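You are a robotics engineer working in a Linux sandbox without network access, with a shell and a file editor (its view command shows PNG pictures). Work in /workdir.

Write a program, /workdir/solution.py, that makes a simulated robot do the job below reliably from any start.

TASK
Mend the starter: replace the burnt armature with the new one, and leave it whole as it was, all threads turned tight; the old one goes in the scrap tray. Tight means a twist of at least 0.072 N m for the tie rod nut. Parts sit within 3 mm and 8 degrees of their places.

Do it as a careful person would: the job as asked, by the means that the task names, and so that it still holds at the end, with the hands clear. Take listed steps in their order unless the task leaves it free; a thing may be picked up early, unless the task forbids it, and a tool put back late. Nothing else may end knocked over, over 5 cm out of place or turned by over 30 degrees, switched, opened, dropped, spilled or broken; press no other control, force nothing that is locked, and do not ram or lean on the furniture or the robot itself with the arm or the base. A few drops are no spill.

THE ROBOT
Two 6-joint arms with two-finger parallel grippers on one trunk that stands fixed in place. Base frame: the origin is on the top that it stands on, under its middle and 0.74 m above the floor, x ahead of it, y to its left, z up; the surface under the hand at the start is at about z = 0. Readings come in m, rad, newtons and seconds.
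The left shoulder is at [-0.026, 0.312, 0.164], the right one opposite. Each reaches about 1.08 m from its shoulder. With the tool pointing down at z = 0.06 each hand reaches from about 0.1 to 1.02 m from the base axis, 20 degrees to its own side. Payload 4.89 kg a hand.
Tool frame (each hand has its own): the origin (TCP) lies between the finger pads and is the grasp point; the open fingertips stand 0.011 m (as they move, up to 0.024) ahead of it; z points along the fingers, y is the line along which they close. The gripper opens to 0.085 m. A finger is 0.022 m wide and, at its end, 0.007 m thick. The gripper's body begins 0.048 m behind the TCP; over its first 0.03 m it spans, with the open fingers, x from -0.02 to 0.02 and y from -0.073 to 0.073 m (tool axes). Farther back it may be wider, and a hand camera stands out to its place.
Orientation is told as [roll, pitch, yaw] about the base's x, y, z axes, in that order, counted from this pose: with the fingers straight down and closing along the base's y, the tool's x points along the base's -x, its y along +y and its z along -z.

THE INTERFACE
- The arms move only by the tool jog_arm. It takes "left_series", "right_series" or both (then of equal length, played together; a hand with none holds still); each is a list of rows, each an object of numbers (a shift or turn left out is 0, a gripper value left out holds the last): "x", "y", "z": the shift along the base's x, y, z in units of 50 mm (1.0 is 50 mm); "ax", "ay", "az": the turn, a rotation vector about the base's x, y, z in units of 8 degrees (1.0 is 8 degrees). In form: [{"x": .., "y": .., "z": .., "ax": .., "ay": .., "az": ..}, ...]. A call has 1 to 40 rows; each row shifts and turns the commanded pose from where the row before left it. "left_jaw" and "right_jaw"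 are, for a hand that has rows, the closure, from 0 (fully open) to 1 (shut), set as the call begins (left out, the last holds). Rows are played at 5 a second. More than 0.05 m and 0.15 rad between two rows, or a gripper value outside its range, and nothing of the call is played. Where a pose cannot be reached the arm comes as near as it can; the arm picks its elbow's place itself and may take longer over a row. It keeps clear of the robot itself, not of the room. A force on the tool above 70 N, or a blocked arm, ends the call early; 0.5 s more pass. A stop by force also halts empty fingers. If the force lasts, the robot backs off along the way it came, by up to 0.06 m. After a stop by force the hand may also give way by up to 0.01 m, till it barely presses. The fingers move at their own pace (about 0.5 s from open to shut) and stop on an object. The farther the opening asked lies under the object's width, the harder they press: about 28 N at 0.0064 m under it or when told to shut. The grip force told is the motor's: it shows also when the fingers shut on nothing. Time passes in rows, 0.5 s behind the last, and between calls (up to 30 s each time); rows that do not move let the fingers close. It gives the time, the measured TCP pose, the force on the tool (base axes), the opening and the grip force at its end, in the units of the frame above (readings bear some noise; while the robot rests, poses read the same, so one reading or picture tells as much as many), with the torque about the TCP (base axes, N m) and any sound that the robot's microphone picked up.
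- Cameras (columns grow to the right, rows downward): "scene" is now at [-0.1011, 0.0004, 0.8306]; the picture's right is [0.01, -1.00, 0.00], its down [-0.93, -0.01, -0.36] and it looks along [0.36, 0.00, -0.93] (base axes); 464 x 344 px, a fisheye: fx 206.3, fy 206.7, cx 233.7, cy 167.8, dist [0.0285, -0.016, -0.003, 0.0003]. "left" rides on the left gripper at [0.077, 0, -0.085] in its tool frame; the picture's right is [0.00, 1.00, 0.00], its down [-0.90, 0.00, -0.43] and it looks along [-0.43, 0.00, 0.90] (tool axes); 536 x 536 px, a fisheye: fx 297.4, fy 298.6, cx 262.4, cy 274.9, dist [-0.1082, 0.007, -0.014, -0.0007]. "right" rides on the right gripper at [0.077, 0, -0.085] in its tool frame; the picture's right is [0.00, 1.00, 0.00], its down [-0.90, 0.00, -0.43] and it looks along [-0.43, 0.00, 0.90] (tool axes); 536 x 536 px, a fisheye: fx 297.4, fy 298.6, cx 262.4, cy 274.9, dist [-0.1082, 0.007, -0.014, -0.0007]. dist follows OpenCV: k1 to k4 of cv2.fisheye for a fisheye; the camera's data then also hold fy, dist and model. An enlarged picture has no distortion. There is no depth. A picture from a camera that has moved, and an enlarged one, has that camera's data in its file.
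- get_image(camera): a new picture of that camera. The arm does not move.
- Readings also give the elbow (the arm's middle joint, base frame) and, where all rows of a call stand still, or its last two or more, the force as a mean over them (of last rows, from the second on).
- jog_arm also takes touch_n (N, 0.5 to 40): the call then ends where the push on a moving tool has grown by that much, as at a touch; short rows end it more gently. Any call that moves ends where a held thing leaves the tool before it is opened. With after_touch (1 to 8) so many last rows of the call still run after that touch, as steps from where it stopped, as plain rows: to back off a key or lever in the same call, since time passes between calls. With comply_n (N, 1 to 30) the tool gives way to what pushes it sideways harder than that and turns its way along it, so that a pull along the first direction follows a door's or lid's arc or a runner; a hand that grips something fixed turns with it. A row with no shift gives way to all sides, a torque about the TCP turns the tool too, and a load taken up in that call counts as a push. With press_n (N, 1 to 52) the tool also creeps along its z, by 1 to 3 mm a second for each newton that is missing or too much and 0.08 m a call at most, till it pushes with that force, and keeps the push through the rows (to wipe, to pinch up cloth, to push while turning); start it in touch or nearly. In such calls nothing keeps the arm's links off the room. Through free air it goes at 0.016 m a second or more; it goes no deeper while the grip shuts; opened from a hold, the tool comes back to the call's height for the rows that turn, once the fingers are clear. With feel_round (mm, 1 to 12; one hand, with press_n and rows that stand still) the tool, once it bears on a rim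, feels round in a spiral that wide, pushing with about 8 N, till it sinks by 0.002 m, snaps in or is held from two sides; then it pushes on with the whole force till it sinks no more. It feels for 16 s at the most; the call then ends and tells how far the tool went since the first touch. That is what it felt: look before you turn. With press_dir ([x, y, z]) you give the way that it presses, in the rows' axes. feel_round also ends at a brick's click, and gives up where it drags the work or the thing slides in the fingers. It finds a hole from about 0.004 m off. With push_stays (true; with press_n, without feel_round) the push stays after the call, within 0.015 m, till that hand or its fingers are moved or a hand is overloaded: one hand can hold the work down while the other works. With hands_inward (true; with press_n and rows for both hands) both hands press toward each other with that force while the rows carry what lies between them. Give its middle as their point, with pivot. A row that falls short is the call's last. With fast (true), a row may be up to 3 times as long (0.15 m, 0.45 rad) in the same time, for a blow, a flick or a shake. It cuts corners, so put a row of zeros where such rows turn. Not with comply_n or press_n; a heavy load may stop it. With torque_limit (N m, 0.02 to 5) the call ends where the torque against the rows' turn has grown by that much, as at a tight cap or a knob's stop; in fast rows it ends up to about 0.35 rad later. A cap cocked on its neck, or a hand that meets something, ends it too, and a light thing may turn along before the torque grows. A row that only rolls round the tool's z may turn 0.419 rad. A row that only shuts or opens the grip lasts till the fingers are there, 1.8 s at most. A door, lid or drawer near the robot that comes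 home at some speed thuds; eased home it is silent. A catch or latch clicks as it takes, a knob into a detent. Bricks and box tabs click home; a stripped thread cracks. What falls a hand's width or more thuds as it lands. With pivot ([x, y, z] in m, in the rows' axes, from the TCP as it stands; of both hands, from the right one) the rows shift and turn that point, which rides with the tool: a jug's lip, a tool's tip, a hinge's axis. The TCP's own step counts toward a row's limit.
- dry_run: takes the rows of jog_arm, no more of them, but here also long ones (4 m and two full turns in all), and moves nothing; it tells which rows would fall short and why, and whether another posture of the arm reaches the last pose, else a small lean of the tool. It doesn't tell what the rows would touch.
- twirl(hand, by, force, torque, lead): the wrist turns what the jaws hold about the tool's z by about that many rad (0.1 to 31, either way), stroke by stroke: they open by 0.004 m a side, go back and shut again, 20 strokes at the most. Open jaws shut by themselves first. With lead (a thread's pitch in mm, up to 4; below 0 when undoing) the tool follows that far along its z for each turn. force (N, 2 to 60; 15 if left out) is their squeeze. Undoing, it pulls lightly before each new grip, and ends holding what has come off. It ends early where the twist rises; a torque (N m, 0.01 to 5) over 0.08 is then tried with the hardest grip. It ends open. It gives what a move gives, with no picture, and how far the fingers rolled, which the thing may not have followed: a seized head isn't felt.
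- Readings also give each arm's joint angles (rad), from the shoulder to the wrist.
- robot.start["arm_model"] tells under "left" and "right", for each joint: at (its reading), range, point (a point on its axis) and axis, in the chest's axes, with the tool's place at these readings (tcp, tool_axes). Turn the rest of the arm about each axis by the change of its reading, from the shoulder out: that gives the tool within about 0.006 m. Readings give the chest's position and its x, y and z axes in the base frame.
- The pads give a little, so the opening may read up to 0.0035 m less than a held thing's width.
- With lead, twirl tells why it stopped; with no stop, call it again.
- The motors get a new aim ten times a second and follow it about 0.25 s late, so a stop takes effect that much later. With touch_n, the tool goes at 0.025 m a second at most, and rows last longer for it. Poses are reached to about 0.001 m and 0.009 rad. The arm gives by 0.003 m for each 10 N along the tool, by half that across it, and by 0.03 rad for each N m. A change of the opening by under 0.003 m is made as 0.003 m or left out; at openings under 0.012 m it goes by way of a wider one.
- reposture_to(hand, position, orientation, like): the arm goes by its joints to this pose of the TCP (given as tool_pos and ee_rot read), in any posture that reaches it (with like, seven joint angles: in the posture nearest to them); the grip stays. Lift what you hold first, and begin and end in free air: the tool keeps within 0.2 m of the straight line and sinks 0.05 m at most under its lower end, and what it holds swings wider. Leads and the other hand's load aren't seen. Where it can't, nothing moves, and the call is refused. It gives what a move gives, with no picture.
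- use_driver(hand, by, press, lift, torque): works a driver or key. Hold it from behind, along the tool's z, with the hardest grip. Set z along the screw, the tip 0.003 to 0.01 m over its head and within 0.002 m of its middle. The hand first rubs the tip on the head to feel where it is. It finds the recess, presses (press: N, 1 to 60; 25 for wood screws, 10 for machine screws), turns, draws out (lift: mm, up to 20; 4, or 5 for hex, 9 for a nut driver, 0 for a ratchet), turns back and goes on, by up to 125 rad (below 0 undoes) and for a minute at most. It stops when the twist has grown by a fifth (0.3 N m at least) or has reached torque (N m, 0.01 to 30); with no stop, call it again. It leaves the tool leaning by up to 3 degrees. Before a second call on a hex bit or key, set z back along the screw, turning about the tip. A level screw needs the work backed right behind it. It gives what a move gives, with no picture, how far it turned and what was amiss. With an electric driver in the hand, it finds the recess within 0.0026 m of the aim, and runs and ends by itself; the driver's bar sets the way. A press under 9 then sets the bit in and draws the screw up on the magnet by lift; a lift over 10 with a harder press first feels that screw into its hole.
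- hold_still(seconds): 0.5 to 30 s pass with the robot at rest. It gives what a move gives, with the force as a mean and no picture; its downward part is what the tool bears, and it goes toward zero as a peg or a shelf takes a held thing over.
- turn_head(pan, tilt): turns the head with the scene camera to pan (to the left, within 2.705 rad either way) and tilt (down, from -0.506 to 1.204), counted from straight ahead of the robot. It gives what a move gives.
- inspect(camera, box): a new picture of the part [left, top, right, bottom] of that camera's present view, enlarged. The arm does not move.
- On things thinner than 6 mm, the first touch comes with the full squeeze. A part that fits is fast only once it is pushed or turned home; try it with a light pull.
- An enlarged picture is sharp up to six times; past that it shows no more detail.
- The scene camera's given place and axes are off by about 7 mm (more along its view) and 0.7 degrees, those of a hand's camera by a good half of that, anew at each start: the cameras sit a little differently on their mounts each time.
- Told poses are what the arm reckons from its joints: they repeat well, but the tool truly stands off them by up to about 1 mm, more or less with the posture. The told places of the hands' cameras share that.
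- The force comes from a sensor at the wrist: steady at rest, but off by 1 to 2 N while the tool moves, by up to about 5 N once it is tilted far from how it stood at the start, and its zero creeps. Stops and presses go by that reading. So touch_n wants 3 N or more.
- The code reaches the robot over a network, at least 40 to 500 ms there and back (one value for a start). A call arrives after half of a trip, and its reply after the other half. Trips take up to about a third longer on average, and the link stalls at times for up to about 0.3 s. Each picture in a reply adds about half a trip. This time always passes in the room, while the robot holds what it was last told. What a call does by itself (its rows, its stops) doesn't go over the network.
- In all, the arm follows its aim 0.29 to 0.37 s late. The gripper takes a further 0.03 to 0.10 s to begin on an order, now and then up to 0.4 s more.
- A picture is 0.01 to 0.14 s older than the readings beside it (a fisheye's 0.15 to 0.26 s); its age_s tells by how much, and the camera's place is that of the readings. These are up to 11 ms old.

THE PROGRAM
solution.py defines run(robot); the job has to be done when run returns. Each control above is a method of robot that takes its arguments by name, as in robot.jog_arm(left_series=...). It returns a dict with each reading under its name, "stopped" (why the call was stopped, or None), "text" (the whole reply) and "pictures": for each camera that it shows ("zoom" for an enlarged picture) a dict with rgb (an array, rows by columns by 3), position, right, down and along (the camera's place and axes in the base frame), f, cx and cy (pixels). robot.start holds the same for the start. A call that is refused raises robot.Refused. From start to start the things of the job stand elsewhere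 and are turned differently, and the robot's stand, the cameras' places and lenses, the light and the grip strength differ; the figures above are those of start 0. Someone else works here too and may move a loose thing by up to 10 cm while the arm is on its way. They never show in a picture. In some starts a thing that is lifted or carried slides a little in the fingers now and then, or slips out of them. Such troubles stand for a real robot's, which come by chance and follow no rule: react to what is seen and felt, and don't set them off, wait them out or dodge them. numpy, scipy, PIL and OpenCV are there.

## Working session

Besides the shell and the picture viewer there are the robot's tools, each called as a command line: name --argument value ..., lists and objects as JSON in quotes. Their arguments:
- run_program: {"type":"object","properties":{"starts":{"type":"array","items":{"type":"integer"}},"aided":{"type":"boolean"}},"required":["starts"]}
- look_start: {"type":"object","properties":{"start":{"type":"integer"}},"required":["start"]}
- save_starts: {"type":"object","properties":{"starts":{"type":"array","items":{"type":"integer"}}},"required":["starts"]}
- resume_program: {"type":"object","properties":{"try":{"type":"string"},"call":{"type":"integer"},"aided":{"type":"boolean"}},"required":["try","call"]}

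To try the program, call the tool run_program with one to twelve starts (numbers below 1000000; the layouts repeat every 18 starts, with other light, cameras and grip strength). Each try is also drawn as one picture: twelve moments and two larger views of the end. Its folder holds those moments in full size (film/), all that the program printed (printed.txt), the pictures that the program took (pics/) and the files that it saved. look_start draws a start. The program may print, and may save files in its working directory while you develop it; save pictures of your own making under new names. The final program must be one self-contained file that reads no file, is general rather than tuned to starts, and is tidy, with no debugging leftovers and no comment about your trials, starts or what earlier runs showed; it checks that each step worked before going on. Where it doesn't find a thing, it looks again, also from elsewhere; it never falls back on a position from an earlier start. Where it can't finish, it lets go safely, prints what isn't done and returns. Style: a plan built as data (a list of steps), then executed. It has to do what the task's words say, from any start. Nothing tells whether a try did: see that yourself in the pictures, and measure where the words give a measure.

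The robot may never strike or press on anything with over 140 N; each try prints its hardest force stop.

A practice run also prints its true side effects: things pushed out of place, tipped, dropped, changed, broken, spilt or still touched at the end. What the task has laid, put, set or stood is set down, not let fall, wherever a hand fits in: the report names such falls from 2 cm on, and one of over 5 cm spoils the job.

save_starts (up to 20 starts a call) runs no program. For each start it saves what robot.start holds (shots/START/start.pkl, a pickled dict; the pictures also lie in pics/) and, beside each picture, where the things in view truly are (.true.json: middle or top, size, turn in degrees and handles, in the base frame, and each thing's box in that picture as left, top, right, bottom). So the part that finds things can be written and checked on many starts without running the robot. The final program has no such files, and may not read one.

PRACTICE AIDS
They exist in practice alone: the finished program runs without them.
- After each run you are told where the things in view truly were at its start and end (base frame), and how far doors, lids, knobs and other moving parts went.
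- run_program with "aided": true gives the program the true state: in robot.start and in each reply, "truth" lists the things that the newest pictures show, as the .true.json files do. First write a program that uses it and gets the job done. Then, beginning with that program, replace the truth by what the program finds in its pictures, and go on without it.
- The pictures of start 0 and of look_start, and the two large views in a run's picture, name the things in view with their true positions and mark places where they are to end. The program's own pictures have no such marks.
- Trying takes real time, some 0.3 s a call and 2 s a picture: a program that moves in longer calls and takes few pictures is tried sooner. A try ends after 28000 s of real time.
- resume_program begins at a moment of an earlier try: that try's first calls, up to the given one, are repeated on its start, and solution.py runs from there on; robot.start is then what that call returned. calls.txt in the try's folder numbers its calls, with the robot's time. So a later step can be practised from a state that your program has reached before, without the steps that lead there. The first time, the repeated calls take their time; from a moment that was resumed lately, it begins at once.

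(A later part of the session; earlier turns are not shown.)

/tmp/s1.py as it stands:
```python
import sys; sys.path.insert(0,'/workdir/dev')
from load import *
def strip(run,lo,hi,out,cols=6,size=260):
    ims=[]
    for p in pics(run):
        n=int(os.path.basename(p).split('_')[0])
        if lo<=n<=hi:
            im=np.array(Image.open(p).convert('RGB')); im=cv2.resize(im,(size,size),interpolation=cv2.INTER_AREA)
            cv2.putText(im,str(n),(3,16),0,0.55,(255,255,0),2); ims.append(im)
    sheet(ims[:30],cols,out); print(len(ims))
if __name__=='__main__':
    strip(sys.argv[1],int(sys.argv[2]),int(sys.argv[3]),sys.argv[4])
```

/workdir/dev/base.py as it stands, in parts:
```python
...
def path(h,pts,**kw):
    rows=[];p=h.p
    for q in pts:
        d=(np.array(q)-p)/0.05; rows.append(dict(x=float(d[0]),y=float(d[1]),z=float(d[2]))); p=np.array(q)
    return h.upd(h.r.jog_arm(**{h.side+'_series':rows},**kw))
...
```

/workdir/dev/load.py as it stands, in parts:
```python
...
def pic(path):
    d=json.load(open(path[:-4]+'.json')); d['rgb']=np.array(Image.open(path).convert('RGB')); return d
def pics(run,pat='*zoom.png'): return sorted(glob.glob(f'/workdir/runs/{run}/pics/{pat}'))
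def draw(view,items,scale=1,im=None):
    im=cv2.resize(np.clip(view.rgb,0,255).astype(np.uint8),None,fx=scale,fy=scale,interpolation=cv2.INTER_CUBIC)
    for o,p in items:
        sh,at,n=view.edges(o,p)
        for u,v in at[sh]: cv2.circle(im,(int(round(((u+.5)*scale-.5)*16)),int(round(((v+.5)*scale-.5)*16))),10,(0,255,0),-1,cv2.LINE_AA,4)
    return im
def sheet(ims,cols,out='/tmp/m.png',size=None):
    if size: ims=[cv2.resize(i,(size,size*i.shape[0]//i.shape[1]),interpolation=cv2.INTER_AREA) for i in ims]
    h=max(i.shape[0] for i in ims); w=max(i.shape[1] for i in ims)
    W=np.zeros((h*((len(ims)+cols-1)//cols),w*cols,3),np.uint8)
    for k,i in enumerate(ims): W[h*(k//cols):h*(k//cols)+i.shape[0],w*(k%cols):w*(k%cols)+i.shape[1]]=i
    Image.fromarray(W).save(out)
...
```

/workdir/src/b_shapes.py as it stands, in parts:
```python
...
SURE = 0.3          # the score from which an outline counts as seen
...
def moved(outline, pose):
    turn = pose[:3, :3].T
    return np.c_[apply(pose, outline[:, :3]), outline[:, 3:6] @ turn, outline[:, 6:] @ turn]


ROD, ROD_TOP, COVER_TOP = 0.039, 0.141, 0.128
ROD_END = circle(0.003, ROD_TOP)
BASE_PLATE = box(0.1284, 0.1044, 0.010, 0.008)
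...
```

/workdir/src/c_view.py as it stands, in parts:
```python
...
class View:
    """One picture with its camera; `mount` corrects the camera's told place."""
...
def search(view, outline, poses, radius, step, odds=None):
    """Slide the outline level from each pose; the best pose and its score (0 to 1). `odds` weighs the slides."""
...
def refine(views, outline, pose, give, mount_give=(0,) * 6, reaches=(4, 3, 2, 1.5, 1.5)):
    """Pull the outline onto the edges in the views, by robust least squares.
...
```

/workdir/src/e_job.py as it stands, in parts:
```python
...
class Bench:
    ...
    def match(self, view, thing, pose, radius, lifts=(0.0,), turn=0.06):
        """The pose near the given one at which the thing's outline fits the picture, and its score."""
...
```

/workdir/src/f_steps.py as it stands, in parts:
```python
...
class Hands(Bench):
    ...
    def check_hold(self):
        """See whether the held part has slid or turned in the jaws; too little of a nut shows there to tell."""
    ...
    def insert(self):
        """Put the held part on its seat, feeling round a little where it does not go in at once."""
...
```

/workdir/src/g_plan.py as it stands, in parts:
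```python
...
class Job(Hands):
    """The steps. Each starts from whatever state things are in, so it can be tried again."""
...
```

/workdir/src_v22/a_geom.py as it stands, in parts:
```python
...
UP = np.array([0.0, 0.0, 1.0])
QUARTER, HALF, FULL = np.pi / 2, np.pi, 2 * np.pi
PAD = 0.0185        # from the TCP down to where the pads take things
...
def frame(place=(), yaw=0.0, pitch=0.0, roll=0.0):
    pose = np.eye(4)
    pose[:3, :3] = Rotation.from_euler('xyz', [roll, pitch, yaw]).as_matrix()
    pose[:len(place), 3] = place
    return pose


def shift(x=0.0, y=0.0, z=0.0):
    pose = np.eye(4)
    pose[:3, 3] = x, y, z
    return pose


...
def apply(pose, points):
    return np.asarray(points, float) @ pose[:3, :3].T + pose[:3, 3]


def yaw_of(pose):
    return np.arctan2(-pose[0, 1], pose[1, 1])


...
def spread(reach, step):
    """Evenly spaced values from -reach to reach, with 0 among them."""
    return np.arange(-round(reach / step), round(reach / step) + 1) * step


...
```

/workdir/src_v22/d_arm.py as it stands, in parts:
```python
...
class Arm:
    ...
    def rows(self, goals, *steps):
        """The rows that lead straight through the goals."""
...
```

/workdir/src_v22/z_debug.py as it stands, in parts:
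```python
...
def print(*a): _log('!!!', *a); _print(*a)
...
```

```bash
cd /workdir; python3 /tmp/s1.py 030_start113 430 565 /tmp/a.png; python3 /tmp/s1.py 030_start124 235 390 /tmp/b.png; sed -n 225,262p runs/030_start124/calls.txt | tr '\n' ';'; echo; sed -n 425,520p runs/030_start113/calls.txt | tr '\n' ';'
```

```text
25
21
225 630.0 s jog_arm;226 633.9 s jog_arm;227 640.8 s jog_arm;228 641.9 s hold_still;229 642.0 s inspect;230 643.4 s jog_arm;231 644.2 s jog_arm;232 645.2 s jog_arm;233 652.9 s jog_arm;234 658.1 s jog_arm;235 659.7 s jog_arm;236 663.6 s jog_arm;237 663.9 s dry_run;238 667.3 s jog_arm;239 668.4 s hold_still;240 668.4 s inspect;241 669.0 s dry_run;242 672.7 s jog_arm;243 673.8 s hold_still;244 673.9 s inspect;245 675.7 s dry_run;246 677.0 s jog_arm;247 678.1 s hold_still;248 678.2 s inspect;249 678.6 s dry_run;250 681.5 s jog_arm;251 682.6 s hold_still;252 682.7 s inspect;253 683.1 s dry_run;254 684.4 s jog_arm;255 685.3 s jog_arm;256 685.4 s dry_run;257 686.3 s jog_arm;258 687.2 s jog_arm;259 688.1 s jog_arm;260 691.3 s jog_arm;261 692.8 s jog_arm;262 700.7 s jog_arm;
425 964.8 s inspect;426 965.2 s dry_run;427 966.5 s jog_arm;428 967.7 s jog_arm;429 968.8 s hold_still;430 968.9 s inspect;431 969.4 s dry_run;432 970.3 s jog_arm;433 973.4 s jog_arm;434 975.0 s jog_arm;435 983.7 s jog_arm;436 983.8 s dry_run;437 987.5 s jog_arm;438 988.6 s hold_still;439 988.6 s inspect;440 989.8 s hold_still;441 989.9 s inspect;442 991.2 s jog_arm;443 993.1 s jog_arm;444 994.0 s jog_arm;445 997.0 s jog_arm;446 998.2 s jog_arm;447 999.3 s hold_still;448 999.4 s inspect;449 1000.7 s jog_arm;450 1001.6 s jog_arm;451 1004.3 s jog_arm;452 1005.6 s jog_arm;453 1006.7 s hold_still;454 1006.8 s inspect;455 1008.1 s jog_arm;456 1011.0 s jog_arm;457 1012.1 s jog_arm;458 1013.1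 s hold_still;459 1013.2 s inspect;460 1014.5 s jog_arm;461 1015.4 s jog_arm;462 1018.2 s jog_arm;463 1019.3 s jog_arm;464 1020.4 s hold_still;465 1020.4 s inspect;466 1021.7 s jog_arm;467 1024.5 s jog_arm;468 1025.6 s jog_arm;469 1026.7 s hold_still;470 1026.8 s inspect;471 1028.0 s jog_arm;472 1028.9 s jog_arm;473 1029.8 s jog_arm;474 1033.8 s jog_arm;475 1035.9 s jog_arm;476 1037.0 s hold_still;477 1037.0 s inspect;478 1038.5 s jog_arm;479 1040.1 s hold_still;480 1041.6 s jog_arm;481 1043.0 s jog_arm;482 1043.9 s jog_arm;483 1044.2 s dry_run;484 1047.7 s jog_arm;485 1048.8 s hold_still;486 1048.8 s inspect;487 1052.5 s dry_run;488 1054.4 s jog_arm;489 1055.5 s hold_still;490 1055.5 s inspect;491 1057.3 s dry_run;492 1059.4 s jog_arm;493 1060.5 s hold_still;494 1060.6 s inspect;495 1061.2 s dry_run;496 1064.5 s jog_arm;497 1065.6 s hold_still;498 1065.7 s inspect;499 1066.4 s dry_run;500 1069.7 s jog_arm;501 1070.8 s hold_still;502 1070.8 s inspect;503 1071.5 s dry_run;504 1074.7 s jog_arm;505 1075.8 s hold_still;506 1075.9 s inspect;507 1080.3 s jog_arm;508 1083.0 s jog_arm;509 1085.2 s jog_arm;510 1086.5 s turn_head;511 1086.6 s get_image;512 1086.7 s inspect;513 1089.0 s jog_arm;514 1089.4 s dry_run;515 1092.1 s jog_arm;516 1093.2 s hold_still;517 1093.2 s inspect;518 1094.1 s dry_run;519 1095.6 s jog_arm;520 1096.7 s hold_still;
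```

View /tmp/a.png

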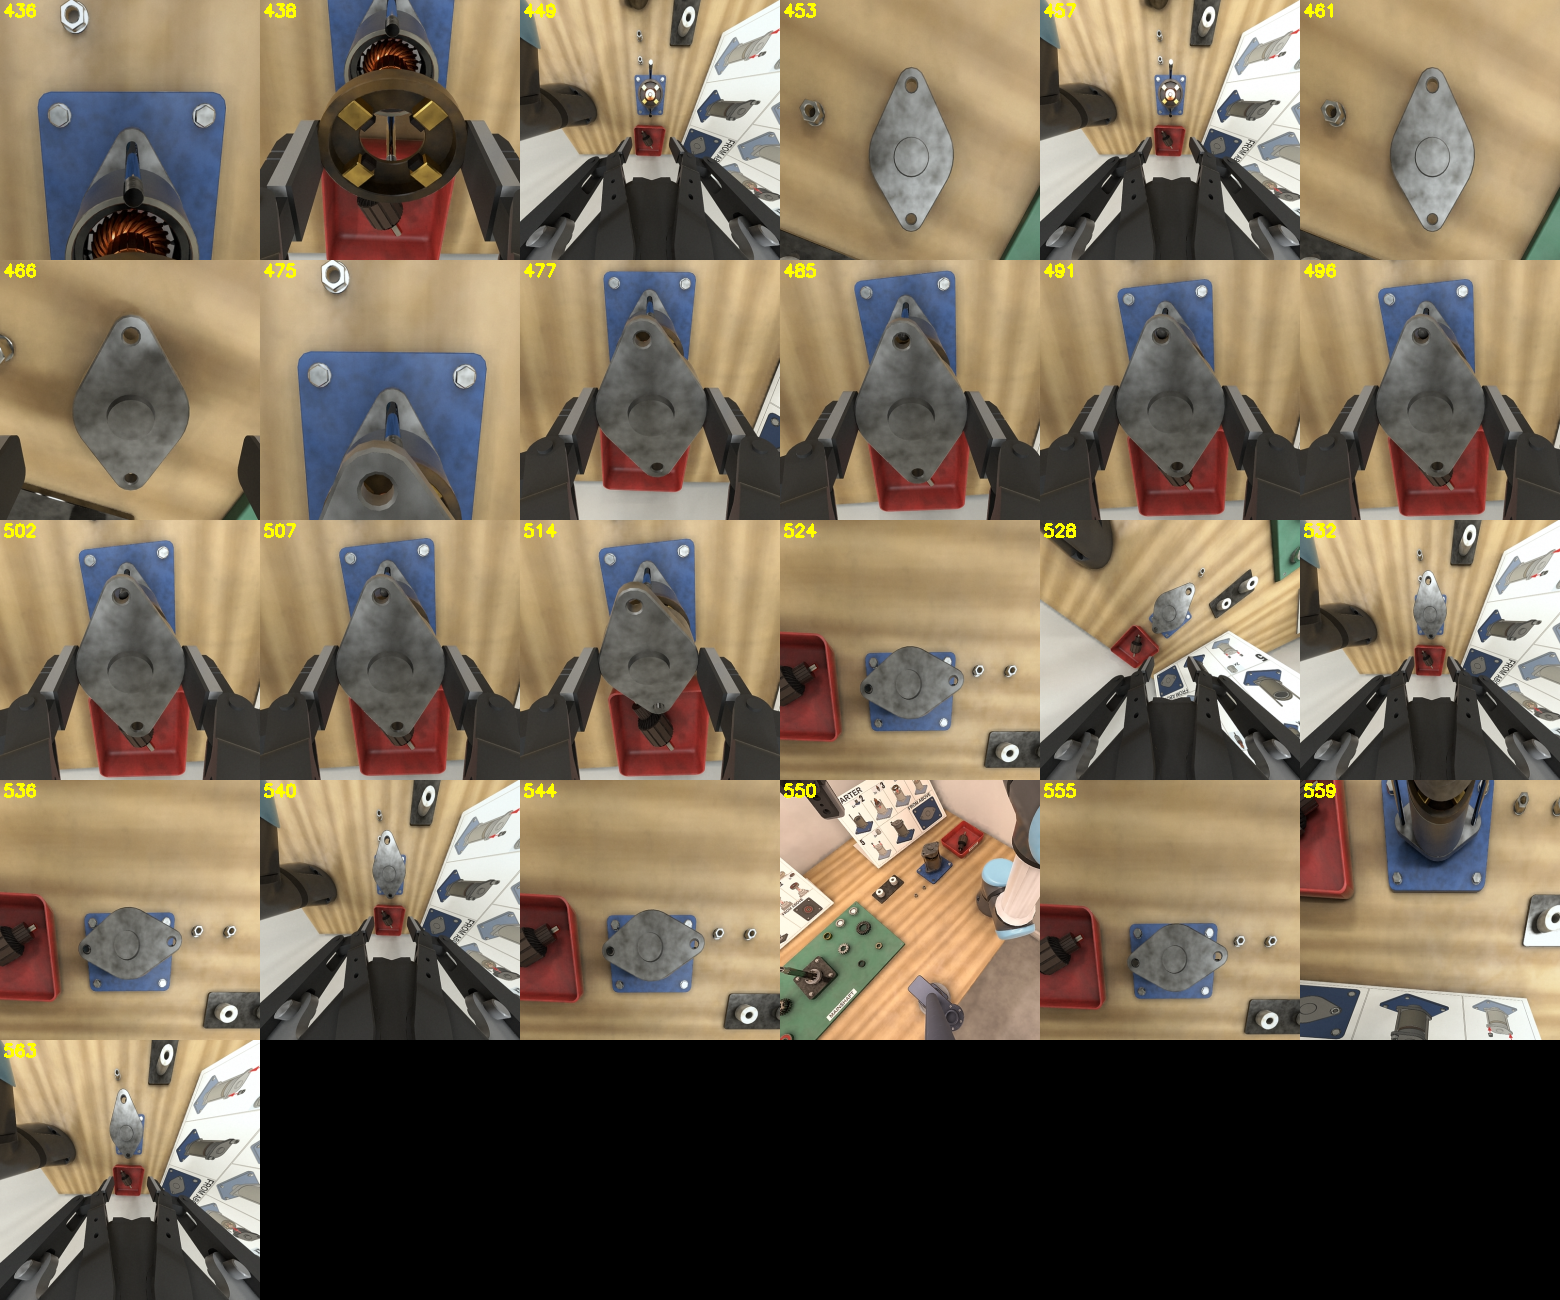

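View /tmp/b.png

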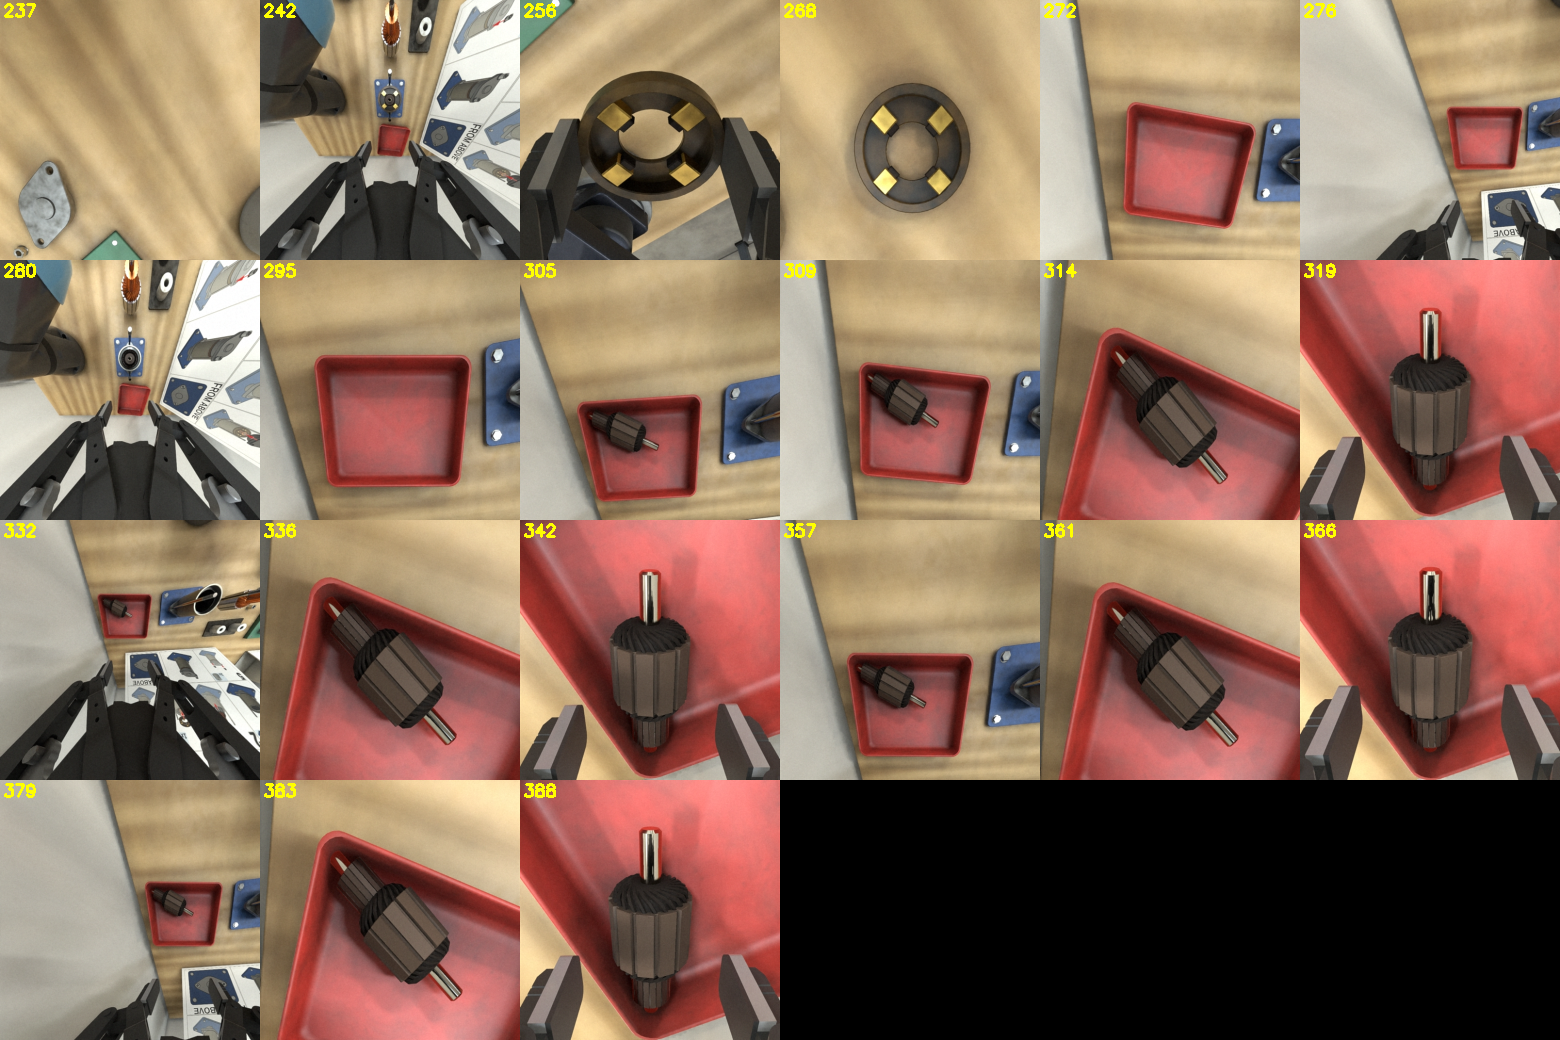

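```bash
cd /workdir; cat > /tmp/map.py <<'E'
import sys; sys.path.insert(0,'/workdir/dev')
from load import *
run=sys.argv[1]; lo,hi=int(sys.argv[2]),int(sys.argv[3])
calls=[l.split() for l in open(f'/workdir/runs/{run}/calls.txt')]
P=iter(sorted(pics(run),key=lambda p:int(os.path.basename(p).split('_')[0])))
prev=0
for n,t,_,name in calls:
    s=''
    if name=='inspect':
        p=next(P); d=json.load(open(p[:-4]+'.json')); s=os.path.basename(p)+' '+str(np.round(d['position'],3))
    if lo<=int(n)<=hi: print(n,t,f'+{float(t)-prev:.1f}',name,s)
    prev=float(t)
E
python3 /tmp/map.py 030_start124 238 275; ls runs/030_start124/film; cat runs/030_start124/pics/295_zoom.json
```

```text
238 667.3 +3.4 jog_arm 
239 668.4 +1.1 hold_still 
240 668.4 +0.0 inspect 268_zoom.png [ 0.11 -0.15  0.27]
241 669.0 +0.6 dry_run 
242 672.7 +3.7 jog_arm 
243 673.8 +1.1 hold_still 
244 673.9 +0.1 inspect 272_zoom.png [ 0.32 -0.62  0.35]
245 675.7 +1.8 dry_run 
246 677.0 +1.3 jog_arm 
247 678.1 +1.1 hold_still 
248 678.2 +0.1 inspect 276_zoom.png [ 0.32 -0.61  0.27]
249 678.6 +0.4 dry_run 
250 681.5 +2.9 jog_arm 
251 682.6 +1.1 hold_still 
252 682.7 +0.1 inspect 280_zoom.png [ 0.3  -0.44  0.27]
253 683.1 +0.4 dry_run 
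254 684.4 +1.3 jog_arm 
255 685.3 +0.9 jog_arm 
256 685.4 +0.1 dry_run 
257 686.3 +0.9 jog_arm 
258 687.2 +0.9 jog_arm 
259 688.1 +0.9 jog_arm 
260 691.3 +3.2 jog_arm 
261 692.8 +1.5 jog_arm 
262 700.7 +7.9 jog_arm 
263 701.0 +0.3 dry_run 
264 703.9 +2.9 jog_arm 
265 705.0 +1.1 hold_still 
266 705.1 +0.1 inspect 295_zoom.png [ 0.32 -0.61  0.36]
267 706.4 +1.3 dry_run 
268 709.7 +3.3 jog_arm 
269 711.2 +1.5 hold_still 
270 712.8 +1.6 jog_arm 
271 714.3 +1.5 jog_arm 
272 715.2 +0.9 jog_arm 
273 715.5 +0.3 dry_run 
274 718.8 +3.3 jog_arm 
275 719.9 +1.1 hold_still 
00_0s.png
01_15s.png
02_41s.png
03_58s.png
04_148s.png
05_237s.png
06_321s.png
07_470s.png
08_617s.png
09_725s.png
10_899s.png
11_1046s.png
{"position": [0.3215, -0.6105, 0.3569], "right": [0.1475, 0.9891, 0.0058], "down": [0.8934, -0.1356, 0.4284], "along": [0.4245, -0.0581, -0.9035], "f": 524.1, "cx": 280.3, "cy": 599.4, "age_s": 0.202}
```

save_starts --starts '[113,124]'

```text
shots/113: start.pkl, pics/000_scene.true.json, pics/000_right.true.json, pics/000_left.true.json
shots/124: start.pkl, pics/000_scene.true.json, pics/000_right.true.json, pics/000_left.true.json
```

```bash
cd /workdir; python3 /tmp/map.py 030_start113 420 490; sed -n 1,200p dev/mock.py; cat /tmp/runmock.sh
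```

```text
420 959.1 +1.1 hold_still 
421 959.1 +0.0 inspect 457_zoom.png [ 0.35 -0.39  0.27]
422 959.7 +0.6 dry_run 
423 963.6 +3.9 jog_arm 
424 964.7 +1.1 hold_still 
425 964.8 +0.1 inspect 461_zoom.png [ 0.33 -0.16  0.27]
426 965.2 +0.4 dry_run 
427 966.5 +1.3 jog_arm 
428 967.7 +1.2 jog_arm 
429 968.8 +1.1 hold_still 
430 968.9 +0.1 inspect 466_zoom.png [ 0.25 -0.19  0.15]
431 969.4 +0.5 dry_run 
432 970.3 +0.9 jog_arm 
433 973.4 +3.1 jog_arm 
434 975.0 +1.6 jog_arm 
435 983.7 +8.7 jog_arm 
436 983.8 +0.1 dry_run 
437 987.5 +3.7 jog_arm 
438 988.6 +1.1 hold_still 
439 988.6 +0.0 inspect 475_zoom.png [ 0.35 -0.31  0.27]
440 989.8 +1.2 hold_still 
441 989.9 +0.1 inspect 477_zoom.png [ 0.35 -0.31  0.27]
442 991.2 +1.3 jog_arm 
443 993.1 +1.9 jog_arm 
444 994.0 +0.9 jog_arm 
445 997.0 +3.0 jog_arm 
446 998.2 +1.2 jog_arm 
447 999.3 +1.1 hold_still 
448 999.4 +0.1 inspect 485_zoom.png [ 0.36 -0.31  0.25]
449 1000.7 +1.3 jog_arm 
450 1001.6 +0.9 jog_arm 
451 1004.3 +2.7 jog_arm 
452 1005.6 +1.3 jog_arm 
453 1006.7 +1.1 hold_still 
454 1006.8 +0.1 inspect 491_zoom.png [ 0.36 -0.31  0.25]
455 1008.1 +1.3 jog_arm 
456 1011.0 +2.9 jog_arm 
457 1012.1 +1.1 jog_arm 
458 1013.1 +1.0 hold_still 
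459 1013.2 +0.1 inspect 496_zoom.png [ 0.36 -0.31  0.25]
460 1014.5 +1.3 jog_arm 
461 1015.4 +0.9 jog_arm 
462 1018.2 +2.8 jog_arm 
463 1019.3 +1.1 jog_arm 
464 1020.4 +1.1 hold_still 
465 1020.4 +0.0 inspect 502_zoom.png [ 0.36 -0.31  0.25]
466 1021.7 +1.3 jog_arm 
467 1024.5 +2.8 jog_arm 
468 1025.6 +1.1 jog_arm 
469 1026.7 +1.1 hold_still 
470 1026.8 +0.1 inspect 507_zoom.png [ 0.36 -0.31  0.25]
471 1028.0 +1.2 jog_arm 
472 1028.9 +0.9 jog_arm 
473 1029.8 +0.9 jog_arm 
474 1033.8 +4.0 jog_arm 
475 1035.9 +2.1 jog_arm 
476 1037.0 +1.1 hold_still 
477 1037.0 +0.0 inspect 514_zoom.png [ 0.36 -0.31  0.25]
478 1038.5 +1.5 jog_arm 
479 1040.1 +1.6 hold_still 
480 1041.6 +1.5 jog_arm 
481 1043.0 +1.4 jog_arm 
482 1043.9 +0.9 jog_arm 
483 1044.2 +0.3 dry_run 
484 1047.7 +3.5 jog_arm 
485 1048.8 +1.1 hold_still 
486 1048.8 +0.0 inspect 524_zoom.png [ 0.36 -0.38  0.35]
487 1052.5 +3.7 dry_run 
488 1054.4 +1.9 jog_arm 
489 1055.5 +1.1 hold_still 
490 1055.5 +0.0 inspect 528_zoom.png [ 0.35 -0.39  0.27]
import sys,pickle,time; sys.path.insert(0,'/workdir/dev')
import load as L
from load import *
def things(k):
    T={}
    for f in glob.glob(f'/workdir/shots/{k}/pics/*.true.json'):
        for t in json.load(open(f))['things']: T.setdefault(t['name'],t)
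    return T
class Mock:
    class Refused(Exception): pass
    def __init__(s,k,moveA=(0,0),moveT=(0,0)):
        s.start=pickle.load(open(f'/workdir/shots/{k}/start.pkl','rb')); s.r=dict(s.start); s.t=0; s.k=k
        T=things(k); s.T=T; S=SS[k]
        s.S=frame(S,-QUARTER)
        t=T.get('scrap tray'); s.tray=frame(np.add(t['centre'][:2],moveT),np.radians(t['yaw'])) if t else frame((S[0]+.05,S[1]-.18),QUARTER)
        a=T.get('new armature'); s.miss=[n for n in('scrap tray','new armature','starter motor leaflet') if n not in T]
        if a is None: a=dict(centre=[S[0]-.1,S[1]+.05,.054],tilt=0)
        c=np.add(a['centre'],(*moveA,0))
        s.A=frame((*c[:2],c[2]-.054)) if a['tilt']<45 else frame(c,HALF,QUARTER)@shift(z=-.054)
        s.pose={sd:frame(s.start[sd+'_tool_pos']) for sd in('left','right')}; s.log=[]; s.target=nut('x',0)
    def reply(s,st=None):
        for sd,p in s.pose.items():
            s.r[sd+'_tool_pos']=p[:3,3].copy(); s.r[sd+'_ee_rot']=Rotation.from_matrix(p[:3,:3]).as_euler('xyz')
        s.r['stopped']=st; s.t+=.8; return dict(s.r)
    def jog_arm(s,touch_n=None,**k):
        sd='left' if 'left_series' in k else 'right'; j=s.job; rows=k[sd+'_series']; assert 1<=len(rows)<=40
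        if sd+'_jaw' in k:
            w=(1-k[sd+'_jaw'])*.085; assert 0<=k[sd+'_jaw']<=1
            if w<s.target.span and not any(rows): s.r[sd+'_grip_width']=s.target.span; s.r[sd+'_gripper_force']=28
            else: s.r[sd+'_grip_width']=w; s.r[sd+'_gripper_force']=0; s.r[sd+'_moment']=[0,0,0]
        for r in rows:
            d=np.array([r.get(a,0) for a in 'xyz'])*.05; w=np.array([r.get('a'+a,0) for a in 'xyz'])*np.radians(8)
            assert norm(d)<=.05 and norm(w)<=.15,(d,w)
            p=s.pose[sd].copy(); p[:3,3]+=d; p[:3,:3]=Rotation.from_rotvec(w).as_matrix()@p[:3,:3]; s.t+=max(.2,norm(d)/.025 if touch_n else 0)
            if w[2]<-.05 and s.r[sd+'_gripper_force']>5: s.r[sd+'_moment']=[0,0,s.r[sd+'_moment'][2]+.03]
            if touch_n and touch_n<15 and j.held and d[2]<0:
                f=p@j.hold; h=j.held
                if lean_of(f)>.4 and s.step[0]=='scrap' and not h.tilt: f=p@shift(z=-PAD); f=frame(f[:3,3]-(0,0,.086))
                elif lean_of(f)>.4 or h.tilt: q=replace(h,pose=f); f=frame((*q.middle[:2],min(q.level,apply(p,[[.011,0,-TIPS],[-.011,0,-TIPS]])[:,2].min())))
                sup=h.seat[2,3]+.0065*h.threaded if apart(f,j.starter.pose@h.seat)<.004 else 0.004 if apart(f,s.tray)<.08 else 0
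                if f[2,3]<sup: return s.reply('touch')
            s.pose[sd]=p
            arm=[a for a in j.arms if a.side==sd][0]
            if j.wall is not None and j.leaflets is not None and p[2,3]<.39:
                g=j.gap(arm,p,j.posts(),p[:3,3]-.02*p[:3,2])
                if g<0.002: s.log.append((s.step,sd,round(g,3),p[:3,3].round(3)))
        return s.reply()
    def dry_run(s,**k):
        rows=list(k.values())[0]; assert len(rows)<=40,len(rows)
        assert sum(norm([r[a] for a in 'xyz']) for r in rows)*.05<4 and sum(norm([r['a'+a] for a in 'xyz']) for r in rows)*8<720
        s.t+=.3; return {'text':'ok'}
    def hold_still(s,seconds): s.t+=seconds-.5; return s.reply()
    def turn_head(s,**k): return s.reply()
    def twirl(s,hand,by,**k):
        s.t+=200
        if by<0: s.r[hand+'_grip_width']=.012; s.r[hand+'_gripper_force']=20
        return s.reply('x')
    def get_image(s,camera): return {'pictures':{'scene':s.start['pictures']['scene']}}
    def inspect(s,camera,box):
        assert 0<=box[0]<box[2]<=535 and 0<=box[1]<box[3]<=535,box
        return {'pictures':{'zoom':s.start['pictures'][camera]}}
G0=View.ground; SH0=View.shows
def rect(c,size,yaw): return np.all(abs((GROUND-c[:2])@frame(yaw=np.radians(yaw))[:2,:2])<np.array(size[:2])/2,-1)
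def trial(k,upset=None,seed=0,**kw):
    rng=np.random.default_rng(seed*100+k)
    m=Mock(k,**kw); j=m.job=Job(m); S=SS[k]; m.r['left_moment']=m.r['right_moment']=[0,0,0]; true={'new armature':m.A}
    def search(view,outline,poses,*a):
        if outline is j.starter.outline: return m.S@frame(yaw=HALF),.6
        if outline is j.tray.outline: return m.tray,.6
        p=[p for p in j.parts.values() if p.outline is outline or p.profile is outline][0]; m.target=p
        if p.place=='starter': return j.starter.pose@p.seat,.6
        return true[p.name],.6
    def patch(v,c,z,al): return {'blue':m.S[:2,3],'red':m.tray[:2,3],'copper':apply(true['new armature'],UP*.054)[:2] if j.parts['new armature'].place=='loose' else None}[c]
    lf=m.T.get('starter motor leaflet') or dict(centre=[S[0]+.29,S[1]-.03,0],size=[.42,.193],yaw=90)
    ov=[f for f in sorted(glob.glob('/workdir/runs/*/pics/007_zoom.png')) if int(f.split('/')[3].split('start')[1])%18==k and int(f.split('/')[3][:3]) in (10,12,*range(16,999))][::-1]
    def ground(v,c,z=0):
        if ov and c in('wood','pale'): return G0(View(pic(ov[0])),c) if m.step==('survey',) else np.ones(GROUND.shape[:2],bool)
        leaf=rect(lf['centre'],lf['size'],lf['yaw'])
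        if c=='pale': return leaf
        if c=='red': return leaf&False
        return ~(leaf|rect(m.tray[:3,3],(.17,.15),np.degrees(yaw_of(m.tray)))|rect(m.S[:3,3],(.128,.104),90)|rect(m.S[:3,3]+(.04,-.05,0),(.12,.1),90)|rect(m.S[:3,3]+(.085,.195,0),(.128,.062),90)|(GROUND[...,1]>S[1]+.31)|(GROUND[...,1]<S[1]-.33)|(norm(GROUND-(.06,-.42),axis=-1)<.13)|(GROUND[...,0]<.06))
    L.search=search; L.refine=lambda v,o,p,*a,**k:p; View.patch=patch; View.ground=ground
    View.shows=lambda v,c,pts: SH0(v,c,pts) if pts.shape[:2]==GROUND.shape[:2] else np.full(pts.shape[:2],c=='wood')
    g=j.choose
    def choose(p,w): m.target=p; r=g(p,w); m.leans.append(round(np.degrees(lean_of(r[0])))); return r
    j.choose=choose; m.leans=[]; j.check_hold=lambda:None; j.starter_has_moved=lambda:False; m.ev=[]
    rel=j.release
    def release(pl):
        p=j.held; f=j.arm.pose@j.hold; t=p.tilt; rel(pl)
        if p.period>=QUARTER and p.lying: p.pose=p.resting(p.middle[:2],yaw_of(p.pose))
        if p.lying and p.tilt<0: p.pose=p.resting(p.middle[:2],yaw_of(p.pose)+HALF,QUARTER)
        true[p.name]=p.pose
        if t: m.ev.append(p.name[:3]+('T' if abs(t)!=abs(p.tilt) else 'M')+j.arm.side[0])
    j.release=release
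    bst=j.best
    def best(ways,what,*a,**k):
        w=bst(ways,what,*a,**k)
        if 'tray' in what: m.trayinfo='tray room %.1f lean %.0f-%.0f'%(1e3*j.room(w,j.posts()),np.degrees(lean_of(w[0])),np.degrees(lean_of(w[-1])))
        return w
    j.best=best; m.trayinfo=''
    def calibrate(): j.arm.mount=np.zeros(6); j.starter.lost=False; j.look(j.starter.points,.06,level=.27)
    j.calibrate=calibrate
    t0=time.time(); ok=True; spots=[]
    for step,*names in PLAN:
        m.step=(step,*names)
        if upset and step in('fit','run_down') and not (names[0]=='new armature' and m.A[2,3]>.003):
            p=j.parts[names[0]]; q=replace(p,pose=true[p.name]); true[p.name]=p.resting(q.middle[:2]+rng.normal(0,.005,2),rng.uniform(-3,3),p.tilts[-1]); p.lost=True
        if not j.carry_out(step,[j.parts[n] for n in names]): ok=False; break
        if step=='remove': spots.append(tuple((j.parts[names[0]].pose[:2,3]-S).round(2).tolist()))
    worst={}
    for st,sd,gg,p in m.log:
        if st not in worst or gg<worst[st][1]: worst[st]=(sd,gg,p)
    print(k,'OK' if ok else f'FAIL {m.step}',j.worker.side,'real' if ov else 'synth','sim %.0f cpu %.0f'%(m.t,time.time()-t0),'lean',max(m.leans,default=0),m.trayinfo,' '.join(m.ev) if upset else spots,m.miss or '',worst or '',flush=True)
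if __name__=='__main__':
    for k in (map(int,sys.argv[1:]) if sys.argv[1:] else range(18)): trial(k,os.environ.get('UPSET'),int(os.environ.get('UPSET',0)))
cd /workdir; (OMP_NUM_THREADS=1 python3 dev/mock.py 0 1 2 3 4 5 6 7 8 > /tmp/a.txt 2>&1 & OMP_NUM_THREADS=1 python3 dev/mock.py 9 10 11 12 13 14 15 16 17 > /tmp/b.txt 2>&1; wait); cat /tmp/a.txt /tmp/b.txt | uniq | cut -c1-330
```

```bash
cd /workdir; cat > dev/replay.py <<'E'
import sys,pickle; sys.path.insert(0,'/workdir/dev')
from load import *
import load as L
class R:
    class Refused(Exception): pass
def setup(run,start,side,calib,S,yaw):
    r=R(); r.start=pickle.load(open(f'/workdir/shots/{start}/start.pkl','rb')); j=Job(r); arm=j.arm=j.arms[side=='right']
    P=lambda n:pic(f'/workdir/runs/{run}/pics/{n:03d}_zoom.png')
    st=j.starter; st.pose=frame(S,yaw); views=[];rows=[0.1*np.eye(2,5)];tops=[0.1*st.pose[:2,3]]
    for n in calib:
        view=View(P(n)); poses=[shift(z=z)@st.pose for z in spread(.02,.004)]
        pose,_=search(view,st.outline,poses,.024,.002); pose,score=j.match(view,st,pose,.003,spread(.004,.001))
        if score>SURE:
            pose=refine([view],st.outline,pose,(0.002,)*3+(0.01,0.01,0.03)); views.append(view)
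            rows.append(np.c_[np.eye(3)[:,:2],-view.told[:3,:3]]); tops.append(apply(pose,.13*UP)-.13*UP)
    sol=np.linalg.lstsq(np.vstack(rows),np.concatenate(tops),rcond=None)[0]; views[0].mount=np.r_[sol[2:],0,0,0]
    pose=refine(views,st.outline,frame(sol[:2],yaw_of(st.pose)),(0.005,0.005,0,0.001,0.001,0.05),(0.004,)*3+(0.01,)*3,(8,6,4,3,2,1.5,1.5))
    arm.mount,st.pose=views[0].mount,frame(pose[:2,3],yaw_of(pose))
    V=lambda n:View(P(n),arm.mount)
    hand=lambda v:v.told@inv(arm.lens)
    print('views',len(views),'mount',arm.mount*1e3,'starter',st.pose[:2,3]*1e3,np.degrees(yaw_of(st.pose)))
    return j,arm,V,hand
def show(p): return f'{p[:3,3]*1e3} rpy {np.degrees(Rotation.from_matrix(p[:3,:3]).as_euler("xyz"))}'
E
cat > /tmp/r113.py <<'E'
import sys; sys.path.insert(0,'/workdir/dev')
from replay import *
j,arm,V,hand=setup('030_start113',113,'right',[20,25,30,37,42,46],(.355,-.385),QUARTER)
c=j.parts['end cover']; j.held=c; j.hold=shift(z=-PAD-c.grip); j.check_grip=lambda:None
ims=[]
for n in (477,485,491,496,502,507,514):
    v=V(n); h=hand(v); arm.reading={'right_tool_pos':h[:3,3],'right_ee_rot':Rotation.from_matrix(h[:3,:3]).as_euler('xyz')}
    arm.picture=lambda *a:v
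    j.check_hold()
    p=h@j.hold
    print(n,'hold',show(j.hold),'| in starter',show(inv(j.starter.pose)@p))
    f=refine([v],c.outline,p,(.002,.002,.003,.03,.05,.05)); print('     free fit',show(inv(h)@f),'| in starter',show(inv(j.starter.pose)@f), search(v,c.outline,[p],0,.001)[1],search(v,c.outline,[f],0,.001)[1])
    ims.append(draw(v,[(c.outline,p),(j.starter.outline[:len(BASE_PLATE)],j.starter.pose),(moved(ROD_END,shift(ROD)),j.starter.pose),(moved(ROD_END,shift(-ROD)),j.starter.pose)]))
sheet([ims[k] for k in (0,1,2,6)],2,'/tmp/a.png',size=720)
E
python3 /tmp/r113.py
```

```text
views 6 mount [-1.55  6.13  9.   -7.77  2.84 -0.28] starter [ 355.39 -384.96] 90.00589192175909
477 hold [  1.59   0.64 -30.4 ] rpy [-1.07 -9.1   6.01] | in starter [ -0.27  -0.14 155.74] rpy [  -1.07   -8.95 -173.37]
     free fit [  2.11   0.59 -31.18] rpy [-1.34 -8.83  6.08] | in starter [ -0.79  -0.09 154.96] rpy [  -1.34   -8.68 -173.31] 0.48114391856257377 0.5039010381563763
485 hold [  0.63   0.58 -30.5 ] rpy [-0.38 -2.63  6.08] | in starter [  0.18   1.14 133.71] rpy [  -0.13   -2.05 -179.92]
     free fit [ -0.03   0.67 -29.57] rpy [-0.04 -2.65  6.03] | in starter [  0.82   0.99 134.65] rpy [   0.2    -2.07 -179.96] 0.7531729646662086 0.7225766201657313
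491 hold [  1.24   0.59 -30.47] rpy [-0.6  -4.6   6.36] | in starter [  1.89  -0.09 133.23] rpy [  -0.62   -0.49 -179.57]
     free fit [  0.57   0.7  -29.53] rpy [-0.15 -4.56  6.31] | in starter [  2.47  -0.28 134.22] rpy [  -0.18   -0.45 -179.62] 0.7313179868857782 0.7149544392074778
496 hold [  1.24   0.59 -30.47] rpy [-0.6  -4.6   6.36] | in starter [  1.67   0.95 133.45] rpy [  -0.63   -0.49 -179.57]
     free fit [  0.56   0.69 -29.55] rpy [-0.13 -4.49  6.31] | in starter [  2.27   0.77 134.41] rpy [  -0.17   -0.38 -179.63] 0.7258894629591264 0.71152038624935
502 hold [  1.24   0.59 -30.47] rpy [-0.6  -4.6   6.36] | in starter [  3.16   1.35 132.75] rpy [  -0.63   -0.5  -179.57]
     free fit [  0.51   0.75 -29.56] rpy [-0.03 -4.37  6.38] | in starter [  3.8    1.11 133.71] rpy [  -0.06   -0.27 -179.56] 0.7217092804950151 0.7111621494255376
507 hold [  1.24   0.59 -30.47] rpy [-0.6  -4.6   6.36] | in starter [  1.09   1.93 133.53] rpy [  -0.62   -0.49 -179.58]
     free fit [  0.55   0.73 -29.58] rpy [-0.05 -4.42  6.37] | in starter [  1.7    1.71 134.47] rpy [  -0.07   -0.31 -179.58] 0.7247696121600681 0.7114708639578262
514 hold [ -4.25   0.82 -38.48] rpy [0.9  5.56 8.77] | in starter [  5.75   2.49 123.88] rpy [   0.92    9.3  -177.08]
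     free fit [ -4.28   0.91 -38.52] rpy [1.14 5.63 8.81] | in starter [  5.78   2.39 123.84] rpy [   1.15    9.37 -177.04] 0.49830060869688475 0.49222893936637924
```

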